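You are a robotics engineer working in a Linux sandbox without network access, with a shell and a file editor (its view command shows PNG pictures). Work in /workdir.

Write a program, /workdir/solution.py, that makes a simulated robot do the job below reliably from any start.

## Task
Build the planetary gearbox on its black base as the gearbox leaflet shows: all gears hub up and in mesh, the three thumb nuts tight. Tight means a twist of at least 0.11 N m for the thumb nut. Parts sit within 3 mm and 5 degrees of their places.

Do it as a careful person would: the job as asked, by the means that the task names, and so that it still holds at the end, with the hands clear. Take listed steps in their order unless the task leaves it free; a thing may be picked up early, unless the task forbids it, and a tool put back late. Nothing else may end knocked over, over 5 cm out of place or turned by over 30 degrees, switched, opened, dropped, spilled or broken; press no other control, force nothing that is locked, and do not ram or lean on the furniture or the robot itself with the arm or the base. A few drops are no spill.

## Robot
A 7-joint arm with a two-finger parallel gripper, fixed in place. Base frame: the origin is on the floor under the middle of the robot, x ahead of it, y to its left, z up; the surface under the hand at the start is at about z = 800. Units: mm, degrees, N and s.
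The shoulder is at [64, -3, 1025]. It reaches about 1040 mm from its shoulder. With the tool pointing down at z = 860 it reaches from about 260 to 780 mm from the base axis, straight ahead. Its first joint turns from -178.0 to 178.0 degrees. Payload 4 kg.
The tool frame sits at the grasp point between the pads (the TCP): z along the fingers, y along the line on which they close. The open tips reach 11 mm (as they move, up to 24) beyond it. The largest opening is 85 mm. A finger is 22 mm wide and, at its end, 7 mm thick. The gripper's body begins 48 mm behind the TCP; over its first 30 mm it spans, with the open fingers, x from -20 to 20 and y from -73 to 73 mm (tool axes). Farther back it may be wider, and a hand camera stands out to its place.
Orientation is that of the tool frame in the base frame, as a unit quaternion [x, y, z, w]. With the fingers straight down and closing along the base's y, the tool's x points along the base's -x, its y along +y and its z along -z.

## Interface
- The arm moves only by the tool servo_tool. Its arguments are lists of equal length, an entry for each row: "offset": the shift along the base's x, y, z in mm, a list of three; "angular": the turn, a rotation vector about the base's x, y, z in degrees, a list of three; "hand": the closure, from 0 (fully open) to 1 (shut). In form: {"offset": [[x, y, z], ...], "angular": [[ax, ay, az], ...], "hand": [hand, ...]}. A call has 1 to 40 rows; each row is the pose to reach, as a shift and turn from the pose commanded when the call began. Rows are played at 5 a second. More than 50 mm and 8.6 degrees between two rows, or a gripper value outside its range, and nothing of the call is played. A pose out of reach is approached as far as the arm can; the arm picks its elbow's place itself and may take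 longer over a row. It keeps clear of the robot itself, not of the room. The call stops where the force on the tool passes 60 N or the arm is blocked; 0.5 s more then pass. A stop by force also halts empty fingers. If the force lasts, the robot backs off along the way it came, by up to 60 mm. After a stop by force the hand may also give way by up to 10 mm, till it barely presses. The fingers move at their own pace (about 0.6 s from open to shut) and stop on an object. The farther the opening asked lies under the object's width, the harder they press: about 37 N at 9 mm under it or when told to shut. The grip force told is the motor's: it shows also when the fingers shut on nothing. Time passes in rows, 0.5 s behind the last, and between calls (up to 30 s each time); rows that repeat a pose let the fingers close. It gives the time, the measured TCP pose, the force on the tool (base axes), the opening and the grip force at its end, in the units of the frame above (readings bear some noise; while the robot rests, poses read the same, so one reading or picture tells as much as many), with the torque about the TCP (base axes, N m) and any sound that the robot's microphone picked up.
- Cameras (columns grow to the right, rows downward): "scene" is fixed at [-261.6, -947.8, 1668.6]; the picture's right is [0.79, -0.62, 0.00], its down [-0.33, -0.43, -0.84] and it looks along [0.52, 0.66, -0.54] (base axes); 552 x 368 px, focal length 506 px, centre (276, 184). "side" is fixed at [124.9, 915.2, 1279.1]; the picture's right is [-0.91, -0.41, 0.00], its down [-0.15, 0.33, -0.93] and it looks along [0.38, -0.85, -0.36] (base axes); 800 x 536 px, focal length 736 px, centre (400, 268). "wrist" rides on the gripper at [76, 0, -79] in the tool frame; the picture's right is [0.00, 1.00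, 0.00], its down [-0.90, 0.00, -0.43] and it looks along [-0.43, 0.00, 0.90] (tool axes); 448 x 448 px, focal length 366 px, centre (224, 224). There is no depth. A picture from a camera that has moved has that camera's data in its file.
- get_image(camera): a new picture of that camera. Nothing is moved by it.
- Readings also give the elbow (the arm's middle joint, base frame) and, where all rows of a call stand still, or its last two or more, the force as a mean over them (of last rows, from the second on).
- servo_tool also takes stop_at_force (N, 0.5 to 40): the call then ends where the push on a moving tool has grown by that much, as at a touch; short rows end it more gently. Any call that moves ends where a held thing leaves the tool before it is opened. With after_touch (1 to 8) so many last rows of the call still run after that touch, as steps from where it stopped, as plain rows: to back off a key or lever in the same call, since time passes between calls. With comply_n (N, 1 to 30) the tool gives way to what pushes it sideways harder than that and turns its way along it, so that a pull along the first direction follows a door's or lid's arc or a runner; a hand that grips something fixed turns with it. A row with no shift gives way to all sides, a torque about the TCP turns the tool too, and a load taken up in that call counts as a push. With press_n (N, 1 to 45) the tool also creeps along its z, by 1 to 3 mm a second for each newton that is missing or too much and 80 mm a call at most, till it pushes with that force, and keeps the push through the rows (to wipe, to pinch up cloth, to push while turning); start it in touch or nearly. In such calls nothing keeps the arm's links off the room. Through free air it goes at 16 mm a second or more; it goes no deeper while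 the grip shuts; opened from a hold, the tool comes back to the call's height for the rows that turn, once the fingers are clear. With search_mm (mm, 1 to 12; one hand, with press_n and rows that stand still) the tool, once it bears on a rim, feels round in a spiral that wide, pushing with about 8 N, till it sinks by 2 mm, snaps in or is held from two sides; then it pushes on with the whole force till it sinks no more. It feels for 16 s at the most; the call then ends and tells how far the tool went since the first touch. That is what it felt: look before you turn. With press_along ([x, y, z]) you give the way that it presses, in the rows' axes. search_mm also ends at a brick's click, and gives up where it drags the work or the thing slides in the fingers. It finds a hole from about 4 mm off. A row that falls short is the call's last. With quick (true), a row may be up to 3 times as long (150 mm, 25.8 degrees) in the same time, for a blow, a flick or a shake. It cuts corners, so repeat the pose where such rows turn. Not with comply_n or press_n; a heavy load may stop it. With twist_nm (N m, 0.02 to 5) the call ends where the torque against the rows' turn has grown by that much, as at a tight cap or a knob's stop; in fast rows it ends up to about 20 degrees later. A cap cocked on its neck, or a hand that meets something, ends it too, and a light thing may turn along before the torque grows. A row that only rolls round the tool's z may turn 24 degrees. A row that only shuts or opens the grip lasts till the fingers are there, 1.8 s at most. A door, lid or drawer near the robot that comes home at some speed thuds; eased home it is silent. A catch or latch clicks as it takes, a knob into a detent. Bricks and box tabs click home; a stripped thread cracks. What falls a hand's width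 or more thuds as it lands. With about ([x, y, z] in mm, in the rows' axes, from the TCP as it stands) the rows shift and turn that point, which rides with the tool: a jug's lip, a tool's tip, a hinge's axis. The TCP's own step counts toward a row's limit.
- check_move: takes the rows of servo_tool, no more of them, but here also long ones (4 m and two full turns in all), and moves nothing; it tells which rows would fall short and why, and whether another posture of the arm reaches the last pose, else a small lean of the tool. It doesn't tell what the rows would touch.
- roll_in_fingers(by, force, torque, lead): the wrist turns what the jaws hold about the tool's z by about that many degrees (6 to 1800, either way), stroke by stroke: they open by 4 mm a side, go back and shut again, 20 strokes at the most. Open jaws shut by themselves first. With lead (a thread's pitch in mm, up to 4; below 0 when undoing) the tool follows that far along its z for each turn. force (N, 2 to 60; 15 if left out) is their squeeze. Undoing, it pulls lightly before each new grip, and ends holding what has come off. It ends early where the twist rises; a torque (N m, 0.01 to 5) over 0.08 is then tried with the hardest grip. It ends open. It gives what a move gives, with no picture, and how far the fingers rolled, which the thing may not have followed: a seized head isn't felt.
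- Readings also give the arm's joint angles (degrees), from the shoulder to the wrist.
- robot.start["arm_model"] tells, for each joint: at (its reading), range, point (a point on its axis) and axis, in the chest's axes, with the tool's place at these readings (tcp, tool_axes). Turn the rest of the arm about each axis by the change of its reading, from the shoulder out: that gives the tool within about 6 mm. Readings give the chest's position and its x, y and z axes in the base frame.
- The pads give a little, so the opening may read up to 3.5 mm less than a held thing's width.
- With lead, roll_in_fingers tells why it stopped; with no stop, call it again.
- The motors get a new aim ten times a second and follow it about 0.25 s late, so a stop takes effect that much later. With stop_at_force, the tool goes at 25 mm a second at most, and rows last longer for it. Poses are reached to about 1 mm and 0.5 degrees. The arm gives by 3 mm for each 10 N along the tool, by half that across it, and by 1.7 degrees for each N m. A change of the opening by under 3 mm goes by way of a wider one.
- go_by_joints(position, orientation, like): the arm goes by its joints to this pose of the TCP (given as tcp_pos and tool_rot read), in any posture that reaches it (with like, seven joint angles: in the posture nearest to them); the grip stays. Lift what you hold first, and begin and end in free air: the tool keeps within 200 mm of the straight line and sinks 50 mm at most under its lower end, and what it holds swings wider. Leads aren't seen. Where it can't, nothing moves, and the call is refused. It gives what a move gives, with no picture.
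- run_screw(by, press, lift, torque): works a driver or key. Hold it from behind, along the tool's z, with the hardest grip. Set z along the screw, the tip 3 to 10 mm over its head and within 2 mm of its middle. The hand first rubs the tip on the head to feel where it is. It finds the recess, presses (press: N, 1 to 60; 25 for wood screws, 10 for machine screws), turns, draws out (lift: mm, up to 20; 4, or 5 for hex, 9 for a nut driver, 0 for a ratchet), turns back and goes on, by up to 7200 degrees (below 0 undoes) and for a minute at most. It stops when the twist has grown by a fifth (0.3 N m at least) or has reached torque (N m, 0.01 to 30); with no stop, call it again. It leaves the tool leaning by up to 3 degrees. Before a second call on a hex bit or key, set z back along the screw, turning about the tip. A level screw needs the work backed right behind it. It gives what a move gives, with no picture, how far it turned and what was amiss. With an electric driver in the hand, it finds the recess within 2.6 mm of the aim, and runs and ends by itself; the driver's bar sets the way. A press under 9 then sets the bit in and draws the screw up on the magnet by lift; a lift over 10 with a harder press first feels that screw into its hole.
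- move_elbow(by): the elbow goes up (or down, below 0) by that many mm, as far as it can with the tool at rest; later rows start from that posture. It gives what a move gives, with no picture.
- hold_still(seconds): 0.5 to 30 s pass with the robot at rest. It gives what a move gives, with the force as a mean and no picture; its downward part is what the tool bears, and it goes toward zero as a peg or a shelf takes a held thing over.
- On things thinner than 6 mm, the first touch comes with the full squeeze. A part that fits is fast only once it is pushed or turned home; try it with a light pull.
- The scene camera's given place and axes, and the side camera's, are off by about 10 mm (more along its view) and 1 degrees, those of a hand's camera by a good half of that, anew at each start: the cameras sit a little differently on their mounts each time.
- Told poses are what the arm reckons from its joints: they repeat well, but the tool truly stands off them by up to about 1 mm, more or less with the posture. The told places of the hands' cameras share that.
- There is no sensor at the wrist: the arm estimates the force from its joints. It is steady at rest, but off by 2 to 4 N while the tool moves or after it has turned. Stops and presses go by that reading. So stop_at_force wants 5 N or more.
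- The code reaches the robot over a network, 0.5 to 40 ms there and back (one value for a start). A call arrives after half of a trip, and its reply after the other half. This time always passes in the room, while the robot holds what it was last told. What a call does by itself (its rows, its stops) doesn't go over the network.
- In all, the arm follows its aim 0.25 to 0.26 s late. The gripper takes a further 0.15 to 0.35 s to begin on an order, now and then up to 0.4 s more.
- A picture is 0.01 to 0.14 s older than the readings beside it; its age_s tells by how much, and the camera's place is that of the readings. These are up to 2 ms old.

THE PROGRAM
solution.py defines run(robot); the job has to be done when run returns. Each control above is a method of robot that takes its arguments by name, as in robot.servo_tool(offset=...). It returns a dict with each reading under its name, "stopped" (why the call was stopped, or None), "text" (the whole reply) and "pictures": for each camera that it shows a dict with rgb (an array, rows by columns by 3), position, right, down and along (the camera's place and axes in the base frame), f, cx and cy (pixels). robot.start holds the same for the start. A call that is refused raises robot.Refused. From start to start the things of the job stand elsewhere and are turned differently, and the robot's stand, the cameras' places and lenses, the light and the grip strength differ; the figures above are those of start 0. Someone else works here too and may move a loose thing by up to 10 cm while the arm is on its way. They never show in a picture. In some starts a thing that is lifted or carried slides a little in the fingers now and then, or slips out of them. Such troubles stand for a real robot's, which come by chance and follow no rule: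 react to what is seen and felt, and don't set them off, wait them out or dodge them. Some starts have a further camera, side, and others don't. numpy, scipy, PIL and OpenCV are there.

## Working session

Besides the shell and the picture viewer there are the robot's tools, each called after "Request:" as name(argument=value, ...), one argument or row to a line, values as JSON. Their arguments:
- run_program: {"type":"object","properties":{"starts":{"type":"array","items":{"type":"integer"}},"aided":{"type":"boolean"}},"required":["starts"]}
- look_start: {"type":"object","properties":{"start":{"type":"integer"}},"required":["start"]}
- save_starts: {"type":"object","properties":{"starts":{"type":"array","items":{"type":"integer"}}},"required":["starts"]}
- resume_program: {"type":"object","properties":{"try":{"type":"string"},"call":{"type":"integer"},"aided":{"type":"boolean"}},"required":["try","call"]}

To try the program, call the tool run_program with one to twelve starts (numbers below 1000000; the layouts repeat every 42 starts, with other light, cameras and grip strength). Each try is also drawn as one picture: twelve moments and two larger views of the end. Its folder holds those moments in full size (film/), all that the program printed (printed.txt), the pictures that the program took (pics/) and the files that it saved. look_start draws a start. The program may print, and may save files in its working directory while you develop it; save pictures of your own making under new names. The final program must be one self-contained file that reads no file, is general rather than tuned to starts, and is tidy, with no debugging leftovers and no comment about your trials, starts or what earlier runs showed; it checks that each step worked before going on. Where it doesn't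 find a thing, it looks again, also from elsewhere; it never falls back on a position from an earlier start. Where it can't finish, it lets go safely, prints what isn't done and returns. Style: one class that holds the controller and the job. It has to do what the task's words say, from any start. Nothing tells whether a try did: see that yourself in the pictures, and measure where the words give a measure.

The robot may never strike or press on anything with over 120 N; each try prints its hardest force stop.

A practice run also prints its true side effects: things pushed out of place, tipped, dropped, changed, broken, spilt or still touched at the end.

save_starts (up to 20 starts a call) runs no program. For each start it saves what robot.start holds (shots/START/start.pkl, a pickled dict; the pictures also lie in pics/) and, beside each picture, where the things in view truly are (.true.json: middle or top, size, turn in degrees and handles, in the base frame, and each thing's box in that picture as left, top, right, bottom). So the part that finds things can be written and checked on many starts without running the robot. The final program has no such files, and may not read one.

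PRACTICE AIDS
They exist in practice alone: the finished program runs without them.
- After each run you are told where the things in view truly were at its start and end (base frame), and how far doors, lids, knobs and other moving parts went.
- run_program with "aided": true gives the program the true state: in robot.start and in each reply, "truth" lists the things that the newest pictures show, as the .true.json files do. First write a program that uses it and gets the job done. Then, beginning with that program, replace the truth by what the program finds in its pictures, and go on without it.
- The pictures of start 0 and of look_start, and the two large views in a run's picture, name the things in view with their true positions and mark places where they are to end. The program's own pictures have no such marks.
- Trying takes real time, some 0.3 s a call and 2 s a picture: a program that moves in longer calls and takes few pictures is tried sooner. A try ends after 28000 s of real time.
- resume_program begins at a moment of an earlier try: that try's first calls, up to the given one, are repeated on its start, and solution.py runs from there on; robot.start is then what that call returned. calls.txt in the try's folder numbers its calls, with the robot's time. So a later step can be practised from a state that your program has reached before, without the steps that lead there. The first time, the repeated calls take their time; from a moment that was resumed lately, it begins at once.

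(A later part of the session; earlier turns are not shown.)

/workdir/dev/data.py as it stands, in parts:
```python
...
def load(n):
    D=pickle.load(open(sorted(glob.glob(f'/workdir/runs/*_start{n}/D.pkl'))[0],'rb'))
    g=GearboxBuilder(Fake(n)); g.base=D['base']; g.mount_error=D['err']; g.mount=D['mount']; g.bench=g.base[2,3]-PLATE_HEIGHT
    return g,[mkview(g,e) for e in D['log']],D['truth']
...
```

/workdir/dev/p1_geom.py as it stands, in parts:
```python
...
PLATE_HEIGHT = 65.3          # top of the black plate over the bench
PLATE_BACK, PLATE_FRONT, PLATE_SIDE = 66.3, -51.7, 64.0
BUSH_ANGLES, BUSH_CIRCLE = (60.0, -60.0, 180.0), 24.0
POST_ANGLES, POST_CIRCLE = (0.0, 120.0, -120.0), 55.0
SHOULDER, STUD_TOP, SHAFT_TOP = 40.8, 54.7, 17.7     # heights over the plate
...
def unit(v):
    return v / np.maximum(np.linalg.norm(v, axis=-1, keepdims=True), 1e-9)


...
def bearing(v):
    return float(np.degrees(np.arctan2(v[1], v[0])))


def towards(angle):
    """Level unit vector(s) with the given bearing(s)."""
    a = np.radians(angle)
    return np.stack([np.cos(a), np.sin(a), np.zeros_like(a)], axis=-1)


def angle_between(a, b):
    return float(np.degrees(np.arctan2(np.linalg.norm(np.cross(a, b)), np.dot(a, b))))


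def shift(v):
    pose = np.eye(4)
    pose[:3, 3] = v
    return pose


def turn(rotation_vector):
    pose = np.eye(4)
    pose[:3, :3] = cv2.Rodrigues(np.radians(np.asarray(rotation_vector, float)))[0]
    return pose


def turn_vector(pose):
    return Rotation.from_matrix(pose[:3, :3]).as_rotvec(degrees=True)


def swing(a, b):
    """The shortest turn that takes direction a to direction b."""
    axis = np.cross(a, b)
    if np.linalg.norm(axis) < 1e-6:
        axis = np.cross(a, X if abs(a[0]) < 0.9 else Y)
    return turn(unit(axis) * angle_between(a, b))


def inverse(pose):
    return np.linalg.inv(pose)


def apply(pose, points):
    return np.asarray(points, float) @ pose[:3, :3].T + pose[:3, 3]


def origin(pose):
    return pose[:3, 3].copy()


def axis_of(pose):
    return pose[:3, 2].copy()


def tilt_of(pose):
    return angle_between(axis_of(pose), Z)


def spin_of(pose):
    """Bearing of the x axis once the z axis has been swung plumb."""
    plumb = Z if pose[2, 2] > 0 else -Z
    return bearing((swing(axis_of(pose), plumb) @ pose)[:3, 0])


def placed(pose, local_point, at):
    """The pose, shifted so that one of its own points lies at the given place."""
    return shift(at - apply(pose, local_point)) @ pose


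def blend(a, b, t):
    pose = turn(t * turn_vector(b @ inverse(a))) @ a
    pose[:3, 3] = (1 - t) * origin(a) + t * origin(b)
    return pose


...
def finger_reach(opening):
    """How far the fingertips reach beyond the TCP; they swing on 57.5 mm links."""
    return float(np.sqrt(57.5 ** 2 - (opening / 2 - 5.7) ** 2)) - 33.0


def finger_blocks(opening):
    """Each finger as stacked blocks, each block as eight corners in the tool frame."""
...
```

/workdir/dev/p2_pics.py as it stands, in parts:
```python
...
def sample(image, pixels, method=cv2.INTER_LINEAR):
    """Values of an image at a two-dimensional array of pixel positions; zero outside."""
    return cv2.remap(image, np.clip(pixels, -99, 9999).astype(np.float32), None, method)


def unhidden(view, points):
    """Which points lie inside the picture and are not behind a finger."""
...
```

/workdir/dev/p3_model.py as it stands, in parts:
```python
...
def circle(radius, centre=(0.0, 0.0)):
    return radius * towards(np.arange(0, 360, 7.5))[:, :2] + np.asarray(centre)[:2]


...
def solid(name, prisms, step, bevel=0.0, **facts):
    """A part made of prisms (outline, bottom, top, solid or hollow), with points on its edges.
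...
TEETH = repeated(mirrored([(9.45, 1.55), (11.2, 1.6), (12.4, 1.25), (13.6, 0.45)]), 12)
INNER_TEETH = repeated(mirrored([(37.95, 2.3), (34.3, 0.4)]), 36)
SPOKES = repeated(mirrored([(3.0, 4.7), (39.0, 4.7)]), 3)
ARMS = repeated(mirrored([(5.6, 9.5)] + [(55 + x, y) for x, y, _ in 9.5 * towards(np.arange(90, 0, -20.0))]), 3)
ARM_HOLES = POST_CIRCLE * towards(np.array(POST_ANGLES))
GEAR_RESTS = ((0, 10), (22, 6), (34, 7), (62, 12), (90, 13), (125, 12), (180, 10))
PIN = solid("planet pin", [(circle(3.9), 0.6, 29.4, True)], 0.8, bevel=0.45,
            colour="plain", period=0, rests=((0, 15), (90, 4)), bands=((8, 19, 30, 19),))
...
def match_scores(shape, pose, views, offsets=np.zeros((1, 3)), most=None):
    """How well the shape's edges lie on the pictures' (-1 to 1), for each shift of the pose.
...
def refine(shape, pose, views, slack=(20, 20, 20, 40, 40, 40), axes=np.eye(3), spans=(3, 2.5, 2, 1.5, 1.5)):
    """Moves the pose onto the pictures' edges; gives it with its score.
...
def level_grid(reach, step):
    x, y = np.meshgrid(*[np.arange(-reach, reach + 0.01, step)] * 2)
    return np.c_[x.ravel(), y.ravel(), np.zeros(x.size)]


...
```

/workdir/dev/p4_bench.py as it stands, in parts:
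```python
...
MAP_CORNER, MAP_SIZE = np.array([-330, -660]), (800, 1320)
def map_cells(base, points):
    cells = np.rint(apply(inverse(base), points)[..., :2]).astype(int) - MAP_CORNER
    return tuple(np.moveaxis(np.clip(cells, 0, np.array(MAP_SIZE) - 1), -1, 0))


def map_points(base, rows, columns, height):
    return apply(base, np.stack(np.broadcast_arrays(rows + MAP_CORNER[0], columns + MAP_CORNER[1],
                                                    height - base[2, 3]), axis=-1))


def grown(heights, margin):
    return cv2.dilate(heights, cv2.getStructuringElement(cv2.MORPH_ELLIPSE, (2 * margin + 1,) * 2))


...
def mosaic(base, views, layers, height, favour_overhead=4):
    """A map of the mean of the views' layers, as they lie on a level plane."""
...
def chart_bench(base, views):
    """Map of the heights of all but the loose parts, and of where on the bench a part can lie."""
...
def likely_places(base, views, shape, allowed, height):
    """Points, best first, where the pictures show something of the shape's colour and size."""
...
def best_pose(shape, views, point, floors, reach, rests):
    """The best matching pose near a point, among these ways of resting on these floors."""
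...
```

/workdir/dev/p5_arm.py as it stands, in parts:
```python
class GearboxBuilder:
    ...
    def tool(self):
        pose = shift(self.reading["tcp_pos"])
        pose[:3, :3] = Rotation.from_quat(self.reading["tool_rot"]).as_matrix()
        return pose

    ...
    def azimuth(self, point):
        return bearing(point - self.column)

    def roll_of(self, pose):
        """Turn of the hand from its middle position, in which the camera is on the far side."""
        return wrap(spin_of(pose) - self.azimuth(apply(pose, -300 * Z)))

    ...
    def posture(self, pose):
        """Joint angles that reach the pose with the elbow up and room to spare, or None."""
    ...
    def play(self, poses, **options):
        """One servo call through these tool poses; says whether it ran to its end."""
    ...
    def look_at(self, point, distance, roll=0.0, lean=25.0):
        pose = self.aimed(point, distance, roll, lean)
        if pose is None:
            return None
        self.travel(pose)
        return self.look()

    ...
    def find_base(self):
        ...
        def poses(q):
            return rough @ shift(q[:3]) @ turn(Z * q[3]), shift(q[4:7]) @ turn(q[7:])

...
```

```bash
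cd /workdir/dev; cat > ed.py <<'E'
class F:
    def __init__(s,p): s.p='/workdir/dev/'+p; s.t=open(s.p).read()
    def __enter__(s): return s
    def __call__(s,a,b):
        assert s.t.count(a)==1,(s.t.count(a),a); s.t=s.t.replace(a,b)
    def between(s,a,b,new):
        i=s.t.index(a); j=s.t.index(b,i+1) if b else len(s.t); s.t=s.t[:i]+new+s.t[j:]
    def __exit__(s,t,*a):
        if t is None: open(s.p,'w').write(s.t)
E
python3 - <<'E'
from ed import F
with F('p1_geom.py') as f:
    f.t+='''
def finger_points(opening):
    weights = np.array([[u * v * w for u in (a, 1 - a) for v in (b, 1 - b) for w in (c, 1 - c)]
                        for a in np.linspace(0, 1, 5) for b in np.linspace(0, 1, 6) for c in np.linspace(0, 1, 4)])
    return np.concatenate([weights @ block for block in finger_blocks(opening)])


def block_points(*spans):
    return np.array(list(itertools.product(*(np.linspace(a, b, int((b - a) / 14) + 2) for a, b in spans))))


BODY_POINTS = np.concatenate(
    [radius * towards(np.arange(0, 360, 20.0)) + z * Z
     for radius, levels in ((39, range(-85, -150, -15)), (48, range(-150, -330, -20))) for z in levels]
    + [block_points((-20, 20), (-66, 66), (-85, -66)), block_points((-30, 30), (-30, 30), (-64, -63)),
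       block_points((40, 112), (-26, 26), (-125, -68)), block_points((40, 80), (-48, 48), (-205, -165))])

'''
with F('p2_pics.py') as f:
    f("return cv2.remap(image, np.clip","return cv2.remap(image.astype(np.float32), np.clip")
    f("np.moveaxis(image, -1, 0)","np.moveaxis(image.astype(np.float32), -1, 0)")
with F('p3_model.py') as f:
    f("np.sqrt(image + 8)","np.sqrt(image + np.float32(8))")
    f.between("PIN = solid(","\n\n# ------",'''PIN = solid("planet pin", [(circle(3.9), 0.6, 29.4, True)],
            step=0.8, bevel=0.45, count=3, colour="plain", usual=0.55, period=0,
            rests=((0, 15), (90, 4)), bands=((8, 23, 16), (8, 23, None)))
PLANET = solid("planet gear", [(TEETH, 0, 12, True), (circle(7.4), 12, 19.7, True), (circle(4), 0, 19.7, False)],
               step=1.2, count=3, colour="plain", usual=0.5, period=30,
               rests=GEAR_RESTS, bands=((15.5, 17, 13), (27, 6, None)))
SUN = solid("sun gear", [(TEETH, 0, 12, True), (circle(8.6), 12, 20.7, True), (circle(4), 0, 20.7, False)],
            step=1.2, count=1, colour="brass", usual=0.42, period=30,
            rests=GEAR_RESTS, bands=((17.5, 17, 13), (27, 6, None)))
NUT = solid("thumb nut", [(circle(6.4), 0, 5.6, True), (circle(10.7), 5.6, 14.6, True), (circle(3), 0, 14.6, False)],
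            step=1.0, count=3, colour="brass", usual=0.8, period=0,
            rests=((0, 7.3), (18, 8.5), (47, 10), (90, 11), (155, 5), (180, 7.3)), bands=((22, 10, 4), (22, 10, None)))
RING = solid("ring gear",
             [(circle(44.8), 0, 26.4, True), (circle(38), 12, 26.4, False), (INNER_TEETH, 0, 12, False),
              (SPOKES, 22, 26.4, True), (circle(10.7), 22, 37.6, True), (circle(6), 37.6, 66.8, True)],
             step=2.2, count=1, colour="red", usual=0.55, period=120,
             rests=((0, 34), (8, 31)), bands=((12, 56, 44),))
BRIDGE = solid("bearing bridge",
               [(ARMS, 0, 5.7, True), (circle(16.9), 0, 17.1, True), (circle(6), 0, 17.1, False)]
               + [(circle(3.2, hole), 0, 5.7, False) for hole in ARM_HOLES],
               step=2.0, count=1, colour="blue", usual=0.8, period=120,
               rests=((0, 9), (8, 7)), bands=((34, 12, 7.5),))
''')
    f("`bands` are the cylinders by which it\n    can be held (diameter, bottom, top, lowest level for the fingers); it is fitted by the first.","`bands` are the cylinders by which it\n    can be held (diameter, height, lowest level for the fingers); it is fitted by the first.\n    `usual` is the score of a good match to a picture.")
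    f("return total / max(count, 2)","return total / max(count, 2) / shape.usual")
    f("(-1 to 1)","(1 is good)")
with F('p4_bench.py') as f:
    f("np.moveaxis(view.image, -1, 0)","np.moveaxis(view.image.astype(np.float32), -1, 0)")
    f("sample(layer.astype(np.float32), project","sample(layer, project")
with F('p5_arm.py') as f:
    f("        self.ground = None\n","        self.ground = None\n        self.bench_top = None\n        self.maps = {}\n        self.mistaken = []\n")
    f.between("    def glide(","    # ------------------------------------------------------------ the camera",'''    def follow(self, rows, **options):
        """Plays any number of rows and comes to rest; says whether they ran to their end."""
        rows = list(rows) + [rows[-1]]
        while rows:
            back = inverse(self.tool)
            count = next((k for k, row in enumerate(rows)
                          if k == 40 or np.linalg.norm(turn_vector(row @ back)) > 165), len(rows))
            if not self.play(rows[:count], **options) or row_count(self.tool, rows[count - 1], 200) > 0.15:
                return False
            rows = rows[count:]
        return True

    def glide(self, pose, speed=150.0, **options):
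        start = self.tool
        count = int(row_count(start, pose, speed)) + 1
        return self.follow([blend(start, pose, (k + 1) / count) for k in range(count)], **options)

    def settle(self, pose):
        """Takes out what is left of the error after a move through free air."""
        for _ in range(3):
            error = pose @ inverse(self.tool)
            if np.linalg.norm(origin(pose) - origin(self.tool)) < 0.25 and np.linalg.norm(turn_vector(error)) < 0.25:
                break
            self.glide(pose, speed=40)

    def set_opening(self, opening):
        closure = float(np.clip(1 - opening / 85.2, 0, 1))
        rows = 3 + int(5 * abs(closure - self.closure))
        if closure != self.closure:
            self.closure = closure
            self.play([self.tool] * rows)

    def chart_obstacles(self, without=None):
        """Height maps of all that stands on the bench, widened by several margins."""
        heights = self.ground.copy()
        for part in self.loose + self.fitted:
            if part is not without:
                points = apply(part.pose, part.shape.skin)
                np.maximum.at(heights, map_cells(self.base, points), points[:, 2] + 0.6)
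        self.maps = {margin: grown(heights, margin) for margin in (2, 6, 12)}

    def headroom(self, points, margin):
        return float((points[:, 2] - self.maps[margin][map_cells(self.base, points)]).min())

    def clearance(self, pose, fingers, roomy=False):
        """Least height of the hand over whatever is under it or close beside it."""
        return min(self.headroom(apply(pose, fingers), 6 if roomy else 2),
                   self.headroom(apply(pose, BODY_POINTS), 12 if roomy else 6) - (10 if roomy else 4))

    def travel(self, goal):
        """Goes to a pose over all obstacles, rolling the hand the way that its joint allows."""
        start = self.tool
        first, last = self.roll_of(start), self.roll_of(goal)

        def on_way(t):
            point = (1 - t) * origin(start) + t * origin(goal)
            pointing = unit((1 - t) * axis_of(start) + t * axis_of(goal))
            side = self.azimuth(point - 300 * pointing) + (1 - t) * first + t * last
            return shift(point) @ tool_attitude(pointing, side)

        way = [on_way(t) for t in np.linspace(0, 1, int(5 * row_count(start, goal, 200) + abs(last - first) / 3) + 2)]
        lifts = np.zeros(len(way))
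        if self.maps:
            points = np.r_[finger_points(self.opening), BODY_POINTS]
            if self.held:
                points = np.r_[points, apply(self.held.grip, self.held.shape.skin[::5])]
            needs = ndimage.maximum_filter1d([max(0.0, 12 - self.headroom(apply(p, points), 12)) for p in way], 5)
            lifts = np.minimum(np.maximum.accumulate(needs), np.maximum.accumulate(needs[::-1])[::-1])
            slope = np.abs(np.subtract.outer(np.arange(len(way)), np.arange(len(way)))) * 4.0
            lifts = (lifts - slope).max(axis=1)
        over = [shift(lift * Z) @ pose for lift, pose in zip(lifts, way)]
        speed = 150 if self.held else 200
        return self.follow(paced([start, over[0]], speed / 2) + paced(over, speed) + paced([over[-1], goal], speed / 2))

''')
    f("image=np.asarray(picture[\"rgb\"], np.float32)","image=np.asarray(picture[\"rgb\"], np.uint8)")
with F('p1_geom.py') as f:
    f('''def tool_attitude(''','''def row_count(a, b, speed):
    """How many servo rows the step between two poses needs, as a fraction."""
    return max(np.linalg.norm(origin(b) - origin(a)) * 5 / speed, np.linalg.norm(turn_vector(b @ inverse(a))) / 7.2)


def paced(poses, speed):
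    """Evenly spaced servo rows along a chain of poses."""
    run = np.cumsum([0] + [row_count(a, b, speed) + 1e-6 for a, b in zip(poses, poses[1:])])
    places = np.interp(np.linspace(0, run[-1], int(run[-1]) + 2)[1:-1], run, np.arange(len(poses)))
    return [blend(poses[int(k)], poses[int(k) + 1], k % 1) for k in places] + [poses[-1]]


def plumb(pose, pivot):
    """The pose, swung upright about one of its own points."""
    return placed(swing(axis_of(pose), Z) @ pose, pivot, apply(pose, pivot))


def tool_attitude(''')
    f("BENCH_GUESS = 800.0\n","""BENCH_GUESS = 800.0
PIN_DEPTH = 12.0
NUT_TWIST, NUT_PITCH = 0.2, 1.0
SURE, LIKELY = 0.85, 0.5     # scores of a match to a picture
SQUEEZE = 10.0               # how far under a part's width the fingers are told to close
""")
E
cat > p6_parts.py <<'E'
    # ------------------------------------------------------------ finding the loose parts

    def best_views(self, views, point, radius):
        rim = point + radius * towards(np.arange(0, 360, 45.0))
        shown = [(in_sight(view, self.base, rim).mean(), view) for view in views]
        shown = [(np.linalg.norm(origin(view.camera) - point) / share ** 2, view) for share, view in shown if share > 0.6]
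        return [view for _, view in sorted(shown, key=lambda pair: pair[0])[:4]]

    def recognise(self, shape, point, views, reach=8):
        """The best match for a part of this shape near the point, however it lies."""
        part = SimpleNamespace(shape=shape, pose=shift(point - shape.middle), score=0.0,
                               views=self.best_views(views, point, shape.radius + 4))
        if len(part.views) < 2:
            return part
        floors = np.unique(self.ground[map_cells(self.base, point + level_grid(shape.radius + 4, 2))])
        floors = floors[(floors < point[2] + 3) & (floors > point[2] - shape.height / 2 - 22)]
        for rests in (shape.rests[:1], shape.rests[1:]):
            if len(floors) and (part.score < SURE or shape is NUT):
                pose, score = best_pose(shape, part.views, point, floors[:3], reach, rests)
                if score > part.score:
                    part.pose, part.score = pose, score
        return part

    def survey(self, stagger):
        """Pictures the bench all round the base and lists the parts that are still loose."""
        self.set_opening(85.2)
        rows = ((-125, range(-400, 401, 160)), (0, (480, 320, 160, -160, -320, -480)),
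                (140, (-400, -250, -110, 0, 110, 250, 400)))
        views = [self.look_at(apply(self.base, [x + stagger / 2, y + stagger, -PLATE_HEIGHT]), 320)
                 for x, row in rows for y in row]
        views = [view for view in views if view]
        chart = chart_bench(self.base, views)
        if chart is None:
            return
        self.ground, self.bench_top = chart
        self.loose = []
        for shape in (RING, BRIDGE, NUT, SUN, PLANET, PIN):
            wanted = shape.count - len(self.fitted_of(shape))
            matches = []
            for point in likely_places(self.base, views, shape, self.bench_top,
                                       self.bench + 4 + min(0.6 * shape.height, 20)) if wanted else ():
                if not any(touches(part, point, 3) for part in self.loose):
                    matches.append(self.recognise(shape, point, views))
            for part in sorted(matches, key=lambda match: -match.score):
                known = self.loose + [other for other in self.mistaken if other.shape is shape]
                if wanted and part.score > LIKELY and not any(touches(other, middle_of(part), 3) for other in known):
                    part.views = []
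                    self.loose.append(part)
                    wanted -= part.score > 0.7 or shape is not PIN
        self.chart_obstacles()

    def fitted_of(self, shape):
        return [part for part in self.fitted if part.shape is shape]

    def close_view(self, point, radius, others):
        """A picture of the point from as near as is safe, from another side than the other views."""
        points = np.r_[finger_points(self.opening), BODY_POINTS]
        rim = point + radius * towards(np.arange(0, 360, 45.0)) - 5 * Z
        choices = []
        for roll, lean in itertools.product(range(-150, 151, 30), (-5, 10, 25, 45)):
            for distance in range(150 + int(radius), 300, 15):
                pose = placed(self.attitude(point, roll, lean), apply(self.mount, distance * Z), point)
                if self.headroom(apply(pose, points), 12) > 14:
                    eye = apply(pose, origin(self.mount))
                    apart = min([angle_between(eye - point, origin(view.camera) - point) for view in others] + [40])
                    cost = distance + 0.15 * abs(roll - self.roll_of(self.tool)) - 4 * apart
                    cost += 1.5 * abs(angle_between(eye - point, Z) - 28) + 300 * behind_plate(eye, self.base, rim).mean()
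                    choices.append((cost, pose))
                    break
        pose = self.cheapest(choices)
        return self.look() if pose is not None and self.travel(pose) else None

    def cheapest(self, choices):
        """Of (cost, tool pose) pairs, the cheapest pose within reach."""
        ranked = sorted(choices, key=lambda choice: choice[0])
        return next((pose for _, pose in ranked if self.posture(pose) is not None), None)

    def inspect(self, part):
        """Looks closely at a part from two sides; says whether it is there, and updates its pose."""
        self.set_opening(85.2)
        views = []
        for _ in range(3):
            views += filter(None, [self.close_view(middle_of(part), part.shape.radius, views)])
            seen = self.recognise(part.shape, middle_of(part), views, reach=5)
            if seen.score > 0.7:
                break
        if seen.score < 0.6:
            return False
        part.pose, part.score, part.views = seen.pose, seen.score, seen.views
        self.level(part)
        return True

    def level(self, part):
        """A part that is nearly upright on a flat place is exactly so."""
        foot = origin(part.pose) + part.shape.radius * towards(np.arange(0, 360, 30.0))
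        flat = np.ptp(self.ground[map_cells(self.base, foot)]) < 1
        if tilt_of(part.pose) < (8 if flat or part.shape.radius < 20 else 1):
            part.pose = plumb(part.pose, part.shape.height * 0.7 * Z)

    def locate(self, shape):
        """A loose part of this shape, freshly measured."""
        for stagger in (0, 50, -50, None):
            for part in sorted((p for p in self.loose if p.shape is shape), key=lambda p: -p.score):
                if self.inspect(part):
                    return part
                self.forget(part)
                self.mistaken.append(part)
            if stagger is not None:
                self.mistaken = [] if stagger < 0 else self.mistaken
                self.survey(stagger)
        raise RuntimeError(f"no {shape.name} was found")

    def forget(self, part):
        self.loose = [other for other in self.loose if other is not part]
        self.chart_obstacles()

E
cat > p7_handle.py <<'E'
    # ------------------------------------------------------------ taking and moving parts

    def grasps(self, part, bands, pitches):
        """The grasps that touch nothing else, best first."""
        found = []
        for band, gap in itertools.product(bands, (11, 6)):
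            fingers = np.r_[finger_points(band[0] + gap), finger_points(band[0] - 2)]
            for hold, pitch, penalty in holds(part, band, pitches):
                pose = part.pose @ hold
                lean = 180 - tilt_of(pose)
                if lean < 63 and all(self.clearance(pose @ shift(-back * Z), fingers) > 0.6 for back in (0, 15, 30)):
                    cost = penalty + 0.5 * abs(pitch) + lean ** 2 / 150 + 0.03 * abs(self.roll_of(pose)) + 11 - gap
                    cost += 12 * (self.clearance(pose, fingers, roomy=True) < 0.6) + 20 * abs(pose[2, 1])
                    found.append(SimpleNamespace(hold=hold, width=band[0], gap=gap, cost=cost))
        for grasp in sorted(found, key=lambda g: g.cost):
            if all(self.posture(shift(up * Z) @ part.pose @ grasp.hold) is not None for up in (0, 60)):
                yield grasp

    def free_spot(self, shape):
        """The flat place within easy reach that has the most room round it."""
        heights = self.maps[2]
        flat = (cv2.morphologyEx(heights, cv2.MORPH_GRADIENT, np.ones((3, 3))) < 0.5) & self.bench_top
        room = np.minimum(ndimage.distance_transform_edt(flat), shape.radius + 45)
        room += 0.3 * np.minimum(ndimage.distance_transform_edt(heights < self.bench + 40), 150)
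        rows, columns = np.mgrid[:MAP_SIZE[0]:5, :MAP_SIZE[1]:5].reshape(2, -1)
        points = map_points(self.base, rows, columns, heights[rows, columns])
        beyond = np.maximum(np.abs(np.linalg.norm((points - self.column)[:, :2], axis=1) - 520) - 60, 0)
        return points[np.argmax(room[rows, columns] - 0.3 * beyond
                                - 0.05 * np.linalg.norm(points - origin(self.base), axis=1))]

    def plan_move(self, part):
        """A grasp, and a tool pose that sets the part down in the open: upright if one turn can do it."""
        shape, spot = part.shape, self.free_spot(part.shape)
        grasps = list(itertools.islice(self.grasps(part, shape.bands, range(-170, 181, 10)), 150))
        for tilt, height in [rest for rest in shape.rests if rest[0] in (0, 90, 180)]:
            choices = []
            for grasp in grasps:
                fingers = finger_points(grasp.width + 8)
                for attitude in set_down_attitudes(grasp.hold, tilt):
                    pose = placed(attitude, shape.middle, spot + height * Z) @ grasp.hold
                    lean = 180 - tilt_of(pose)
                    drop = max(0.0, 1.2 - self.clearance(pose, fingers)) if lean < 63 else np.inf
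                    if drop < 3:
                        cost = grasp.cost + lean ** 2 / 150 + 6 * drop + 0.03 * abs(self.roll_of(pose))
                        choices.append((cost, grasp, shift(drop * Z) @ pose))
            for _, grasp, pose in sorted(choices, key=lambda choice: choice[0]):
                if all(self.posture(shift(up * Z) @ pose) is not None for up in (0, 60)):
                    return grasp, pose
        raise RuntimeError(f"the {shape.name} lies where the hand can't take it")

    def holding(self):
        return self.held is not None and self.reading["grip_force"] > 3 and self.opening > self.held.width - 5.5

    def pick(self, part, grasp):
        """Takes the part and lifts it; says whether it is in the hand."""
        self.chart_obstacles()
        self.set_opening(grasp.width + grasp.gap)
        if not self.travel(part.pose @ grasp.hold @ shift(-48 * Z)):
            return False
        view = self.look()
        pose, _ = refine(part.shape, part.pose, [view], slack=(2, 2, 0.15, 0.2, 0.2, 2))
        if match_scores(part.shape, pose, [view])[0] < 0.4:
            return False
        part.pose = pose
        self.level(part)
        pose = part.pose @ grasp.hold
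        self.glide(pose @ shift(-28 * Z))
        if not self.glide(pose, speed=25, stop_at_force=10):
            self.glide(pose @ shift(-48 * Z))
            return False
        self.settle(pose)
        self.set_opening(grasp.width - SQUEEZE)
        self.play([self.tool] * 2)
        grip = inverse(self.tool) @ part.pose
        self.held = SimpleNamespace(shape=part.shape, width=grasp.width, grip=centred(grip))
        self.glide(shift(30 * Z) @ self.tool, speed=60)
        if not self.holding() or self.opening > grasp.width + 2.5:
            self.abandon()
            return False
        self.forget(part)
        return True

    def abandon(self):
        self.held = None
        self.set_opening(self.opening + 20)

    def check_grip(self):
        """Measures how the part lies in the fingers; says whether it is still there."""
        if not self.holding():
            return False
        held, view = self.held, self.look()
        pose, held.score = refine(held.shape, view.tool @ held.grip, [view], slack=(2, 0.3, 0.05, 0.1, 0.5, 2),
                         axes=view.tool[:3, :3])
        held.grip = inverse(view.tool) @ pose
        return True

    def let_go(self, gap=7):
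        """Opens the fingers a little and draws them back."""
        part = SimpleNamespace(shape=self.held.shape, pose=self.tool @ self.held.grip, score=2.0, views=[])
        self.set_opening(self.held.width + gap)
        self.play([self.tool])
        self.held = None
        self.glide(self.tool @ shift(-48 * Z), speed=80)
        return part

    def set_down(self, pose):
        if not self.travel(shift(20 * Z) @ pose) or not self.holding():
            self.abandon()
            return
        self.glide(shift(4 * Z) @ pose, speed=50)
        self.glide(shift(-0.6 * Z) @ pose, speed=6, stop_at_force=6)
        self.loose.append(self.let_go(gap=10))
        self.chart_obstacles()

    def fetch(self, shape, seats):
        """Gets a part into the hand, held so that it can be fitted; regrasps it if need be."""
        for _ in range(10):
            part = self.locate(shape)
            self.chart_obstacles(without=part)
            pitches = (0,) if shape.radius < 20 else (0, -7, 7, -14, 14)
            direct = (g for g in self.grasps(part, shape.bands[:1], pitches if tilt_of(part.pose) < 50 else ())
                      if self.choose_seat(seats, inverse(g.hold), g.width) is not None)
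            grasp = next(direct, None)
            if grasp is None:
                grasp, pose = self.plan_move(part)
                if self.pick(part, grasp):
                    self.set_down(pose)
            elif self.pick(part, grasp):
                return
        raise RuntimeError(f"the {shape.name} could not be picked up")

    def choose_seat(self, seats, grip, width):
        """Of a part's equally good final poses, the one that suits the hand best."""
        fingers, choices = finger_points(width + 7), []
        for seat in seats:
            pose = seat @ inverse(grip)
            roll = self.roll_of(pose)
            if abs(roll) < 145 and self.clearance(pose, fingers) > -0.5:
                cost = 0.05 * abs(roll) + 0.02 * abs(roll - self.roll_of(self.tool))
                choices.append((cost + 10 * (self.clearance(pose, fingers, roomy=True) < -0.5), pose))
        pose = self.cheapest(choices)
        return None if pose is None else pose @ grip

E
python3 - <<'E'
from ed import F
with F('p4_bench.py') as f:
    f.between("def in_sight(","def mosaic(",'''def behind_plate(eye, base, points):
    local, eye = apply(inverse(base), points), apply(inverse(base), eye)
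    hidden = np.zeros(local.shape[:-1], bool)
    for level in (0, -12):
        x, y, _ = np.moveaxis(local + (eye - local) * (level - local[..., 2:]) / (eye[2] - local[..., 2:]), -1, 0)
        hidden |= (x > PLATE_FRONT - 2) & (x < PLATE_BACK + 2) & (np.abs(y) < PLATE_SIDE + 2)
    return hidden & (local[..., 2] < -12)


def in_sight(view, base, points):
    """Which points the view shows, hidden by neither a finger nor the base's plate."""
    return unhidden(view, points) & ~behind_plate(origin(view.camera), base, points)


''')
    f.t+='''
# ---------------------------------------------------------------- ways to hold a part

def middle_of(part):
    return apply(part.pose, part.shape.middle)


def touches(part, point, margin):
    """Whether, seen from above, the point lies on the part or within the margin of it."""
    return np.linalg.norm((apply(part.pose, part.shape.skin) - point)[:, :2], axis=1).min() < margin + 2


def holds(part, band, pitches):
    """Tool poses in the part's frame that close across its axis, each with its pitch and a penalty."""
    width, height, lowest = band
    tip = finger_reach(width - 2)
    uphill = bearing(part.pose[2, :3])
    for pitch in pitches:
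        sine, cosine = np.sin(np.radians(pitch)), np.cos(np.radians(pitch))
        if lowest is None:
            places = [(0, 6), (0, 3)] + [(side * aside, depth) for side in (-1, 1)
                                         for aside, depth in ((3, 4), (6, 3.5), (8.6, 2.2))]
        elif abs(pitch) <= 30:
            aside = np.clip(pitch / 4, -5, 5)
            places = [(aside, (height - lowest - (11 - abs(aside)) * abs(sine)) / cosine)]
        else:
            continue
        for (aside, depth), spin in itertools.product(places, range(0, 360, 15)):
            attitude = turn(Z * (uphill + spin)) @ turn(Y * pitch) @ turn(X * 180)
            penalty = abs(aside) + 3 * max(0, 4 - depth) + 5 * (lowest is None)
            yield placed(attitude, [aside, 0, tip - depth], height * Z), pitch, penalty


def set_down_attitudes(hold, tilt):
    """Turns of a part that leave it at this tilt with the fingers closing level."""
    tips = [turn(hold[:3, 1] * angle) for angle in {tilt, -tilt}]
    return [turn(Z * heading) @ tip for heading in range(0, 360, 20) for tip in tips]


def centred(grip):
    """A part's pose in the tool frame once the pads have closed on it."""
    axis = axis_of(grip)
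    return placed(swing(axis, unit(axis * [1, 0, 1])) @ grip, 12 * Z, apply(grip, 12 * Z) * [1, 0, 1])

'''
E
cat > p8_job.py <<'E'
    # ------------------------------------------------------------ the job

    def seats(self, point, spins):
        return [self.base @ shift(point) @ turn(Z * spin) for spin in spins]

    def fit(self, shape, seats, entry):
        self.fetch(shape, seats)
        held = self.held
        seat = self.choose_seat(seats, held.grip, held.width)
        self.travel(shift((entry + 14) * Z) @ seat @ inverse(held.grip))
        self.check_grip()
        pose = seat @ inverse(held.grip)
        self.glide(shift((entry + 2) * Z) @ pose, speed=50)
        self.settle(shift((entry + 2) * Z) @ pose)
        self.glide(shift(-4 * Z) @ pose, speed=8, stop_at_force=7)
        self.play([self.tool] * 3)
        self.note('left', origin(inverse(seat) @ self.tool @ held.grip).round(2))
        if shape is NUT:
            for k in range(5):
                self.reading = self.robot.roll_in_fingers(by=1800, lead=NUT_PITCH, torque=NUT_TWIST)
                self.note(self.reading['text'])
                if self.reading['stopped']: break
        part = self.let_go()
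        view = self.look()
        part.pose, part.score = refine(shape, placed(part.pose, [0, 0, 0], np.r_[origin(seat)[:2], part.pose[2, 3]]), [view], slack=(0.05, 0.05, 3, 0.1, 0.1, 5))
        self.note('seen', origin(inverse(seat) @ part.pose).round(2), spin_of(inverse(seat) @ part.pose), part.score)
        self.fitted.append(part)
        self.chart_obstacles()

    def spin_on_base(self, part):
        return spin_of(inverse(self.base) @ part.pose)

    def build(self):
        self.find_base()
        anyhow = np.arange(0, 360, 15.0)
        for angle in BUSH_ANGLES:
            self.fit(PIN, self.seats(BUSH_CIRCLE * towards(angle) - PIN_DEPTH * Z, anyhow), PIN_DEPTH)
        self.fit(SUN, self.seats(0 * Z, anyhow), SHAFT_TOP)
        for angle in BUSH_ANGLES:
            spin = 15 - self.spin_on_base(self.fitted_of(SUN)[0])
            self.fit(PLANET, self.seats(BUSH_CIRCLE * towards(angle), spin + np.arange(0, 360, 30.0)), 20)
        spin = np.angle(sum(np.exp(12j * np.radians(self.spin_on_base(p))) for p in self.fitted_of(PLANET)), deg=True) / 36 + 5
        self.fit(RING, self.seats(0 * Z, spin + np.arange(0, 360, 10.0)), 20)
        self.fit(BRIDGE, self.seats(SHOULDER * Z, POST_ANGLES), 28)
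        for hole in ARM_HOLES:
            self.fit(NUT, self.seats(hole + (SHOULDER + 6) * Z, anyhow), 9)

E
cat > t_dev.py <<'E'

import time, pickle, traceback, resource
np.set_printoptions(precision=2,suppress=True,linewidth=200)
cv2.setNumThreads(1)
def ps(p): return f"{origin(p)} tilt {tilt_of(p):.1f} spin {spin_of(p):.1f}"
class Spy:
    def __init__(s,robot): s.r=robot; s.n=0; s.start=robot.start; s.Refused=robot.Refused; s.d=None
    def __getattr__(s,name):
        def call(**k):
            r=getattr(s.r,name)(**k); s.n+=1
            if name!='get_image' and 'tcp_pos' in r:
                o={a:b for a,b in k.items() if a not in('offset','angular','hand')}
                if 'offset' in k: o=f"{len(k['offset'])}r {np.array(k['offset'][-1])} {np.array(k['angular'][-1]).round(1)} {o or ''}"
                extra={a:b for a,b in r.items() if a not in('stopped','text','clock','tcp_pos','tool_rot','force','wrist_torque','gripper_width','grip_force','joint angles','elbow',"joints allow a turn about the tool's z of",'chest position','chest axes','truth','pictures')}
                open('log.txt','a').write(f"   #{s.n} {r['clock']} {name[:5]} {o} -> {r['tcp_pos']} F{r['force']} T{r['wrist_torque']} w{r['gripper_width']}/{r['grip_force']} q{np.round(r['joint angles']).astype(int).tolist()} {r['stopped'] or ''} {extra or ''}\n")
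            return r
        return call
class Dev(GearboxBuilder):
    tag='base'; nv=0
    def note(self,*a): open('log.txt','a').write(f"@{self.robot.n} v{self.nv-1} "+' '.join(f'{x:.2f}' if isinstance(x,(float,np.floating)) else str(x) for x in a)+'\n')
    def look(self):
        v=super().look(); h=self.held
        pickle.dump(dict(tag=self.tag,n=self.robot.n,png=cv2.imencode('.png',v.image)[1],told=v.told,tool=v.tool,opening=v.opening,f=v.f,centre=v.centre,base=self.base,err=self.mount_error,mount=self.mount,
            held=h and (h.shape.name,h.grip),parts=[(p.shape.name,p.pose) for p in self.loose],fitted=[(p.shape.name,p.pose) for p in self.fitted]),open('V.pkl','ab'))
        v.index=self.nv; self.nv+=1
        return v
def trace(name,show):
    f=getattr(GearboxBuilder,name,None)
    if f is None: return
    def g(self,*a,**k):
        old=self.tag; self.tag=name; before=self.held and self.held.grip
        r=f(self,*a,**k); self.tag=old
        try: self.note(name.upper(),*show(self,r,before,*a))
        except Exception as e: self.note(name.upper(),r,'(log error)',e)
        return r
    setattr(Dev,name,g)
trace('find_base',lambda s,r,b:(ps(s.base),origin(s.mount_error),turn_vector(s.mount_error)))
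trace('survey',lambda s,r,b,*a:[f"\n      {p.shape.name} {middle_of(p).round(0)} t{tilt_of(p.pose):.0f} s{p.score:.2f}" for p in s.loose])
trace('inspect',lambda s,r,b,p:(r,p.shape.name,middle_of(p),'tilt',tilt_of(p.pose),'score',p.score,len(p.views)))
trace('pick',lambda s,r,b,p,g:(r,p.shape.name,middle_of(p),'pitch',180-tilt_of(g.hold),'roll',s.roll_of(s.tool),'gap',g.gap,'w',s.opening,s.reading['grip_force']))
trace('check_grip',lambda s,r,b,*a:(r,origin(s.held.grip)-origin(b),turn_vector(s.held.grip@inverse(b)),s.held.score))
trace('plan_move',lambda s,r,b,p:(ps(r[1]),'part',ps(r[1]@inverse(r[0].hold))))
for n in ('fit','set_down','abandon','insert','screw_on','verify'): trace(n,lambda s,r,b,*a:(r,))
def run(robot):
    t=time.time(); d=Dev(Spy(robot))
    try: getattr(d,'run',d.build)()
    except Exception: print(traceback.format_exc()[-600:]); d.note(traceback.format_exc())
    print('fitted',len(d.fitted),'real',round(time.time()-t),'cpu',round(time.process_time()),'MB',resource.getrusage(0).ru_maxrss//1000)
E
cat > mk.sh <<'E'
#!/bin/bash
# mk.sh dev -> solution.py with logging tail; mk.sh final -> the clean program
cd /workdir/dev
if [ "$1" = final ]; then cat p[0-9]_*.py > ../solution.py; else cat p[0-9]_*.py t_dev.py $2 > ../solution.py; fi
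python3 -m py_compile ../solution.py
E
chmod +x mk.sh; ./mk.sh dev
cat > t5.py <<'E'
from data import *
import time
np.set_printoptions(precision=1,suppress=True)
for n in map(int,sys.argv[1:]):
    g,V,T=load(n); S=[v for v in V if v.tag=='survey']; it=iter(V[11:]+[None]*30)
    g.look_at=lambda *a,**k: next(it); g.set_opening=lambda o:None
    t0=time.time(); g.survey(0); print('start',n,round(time.time()-t0),len(g.loose))
    for part in g.loose:
        t0=time.time(); g.level(part); shape=part.shape; g.chart_obstacles(without=part)
        pitches = (0,) if shape.radius < 20 else (0, -7, 7, -14, 14)
        gr=next(g.grasps(part, shape.bands[:1], pitches if tilt_of(part.pose) < 50 else ()),None)
        if gr is None:
            try:
                gr,pose=g.plan_move(part); print('  ',shape.name,middle_of(part),round(part.score,2),'tilt',round(tilt_of(part.pose)),'MOVE pitch',round(180-tilt_of(gr.hold)),'lean',round(180-tilt_of(part.pose@gr.hold)),round(180-tilt_of(pose)),'to',origin(pose@inverse(gr.hold)),round(tilt_of(pose@inverse(gr.hold))),apply(inverse(gr.hold),shape.bands[1][1]*Z),round(time.time()-t0))
            except RuntimeError as e: print('  ',e,middle_of(part),part.score)
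        elif tilt_of(part.pose)>9 or gr.cost>5: print('  ',shape.name,middle_of(part),round(part.score,2),'tilt',round(tilt_of(part.pose)),'direct',round(gr.cost,1),round(g.roll_of(part.pose@gr.hold)))
E
export OMP_NUM_THREADS=1 OPENBLAS_NUM_THREADS=1; python3 t5.py 0 1 2 > /tmp/o1 2>&1 & (sleep 2; python3 t5.py 26 33 40 > /tmp/o2 2>&1); wait; cat /tmp/o1 /tmp/o2
```

```text
Traceback (most recent call last):
  File "/workdir/dev/t5.py", line 1, in <module>
    from data import *
  File "/workdir/dev/data.py", line 26, in <module>
    BY={s.name:s for s in SHAPES}
                          ^^^^^^
NameError: name 'SHAPES' is not defined
Traceback (most recent call last):
  File "/workdir/dev/t5.py", line 1, in <module>
    from data import *
  File "/workdir/dev/data.py", line 26, in <module>
    BY={s.name:s for s in SHAPES}
                          ^^^^^^
NameError: name 'SHAPES' is not defined
```

```bash
cd /workdir; ls; ls dev; wc -l dev/*.py; cat dev/mk.sh; ls runs
```

```text
__pycache__
dev
pics
runs
shots
solution.py
start0
cal0.py
common.py
data.py
ed.py
fit0.pkl
geo0.py
lib0.py
main.py
mk.sh
p1_geom.py
p2_pics.py
p3_model.py
p4_bench.py
p5_arm.py
p6_parts.py
p7_handle.py
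p8_job.py
t1.py
t2.py
t3.py
t4.py
t5.py
t_collect.py
t_dev.py
x0.npy
    51 dev/cal0.py
    18 dev/common.py
    38 dev/data.py
     9 dev/ed.py
    43 dev/geo0.py
    29 dev/lib0.py
  1228 dev/main.py
   172 dev/p1_geom.py
    90 dev/p2_pics.py
   200 dev/p3_model.py
   209 dev/p4_bench.py
   251 dev/p5_arm.py
   116 dev/p6_parts.py
   143 dev/p7_handle.py
    47 dev/p8_job.py
    10 dev/t1.py
    38 dev/t2.py
    17 dev/t3.py
    19 dev/t4.py
    16 dev/t5.py
    33 dev/t_collect.py
    48 dev/t_dev.py
  2825 total
#!/bin/bash
# mk.sh dev -> solution.py with logging tail; mk.sh final -> the clean program
cd /workdir/dev
if [ "$1" = final ]; then cat p[0-9]_*.py > ../solution.py; else cat p[0-9]_*.py t_dev.py $2 > ../solution.py; fi
python3 -m py_compile ../solution.py
004_start0
005_start0
006_start0
006_start2
006_start5
007_start1
007_start11
007_start13
007_start15
007_start26
007_start29
007_start33
007_start40
```

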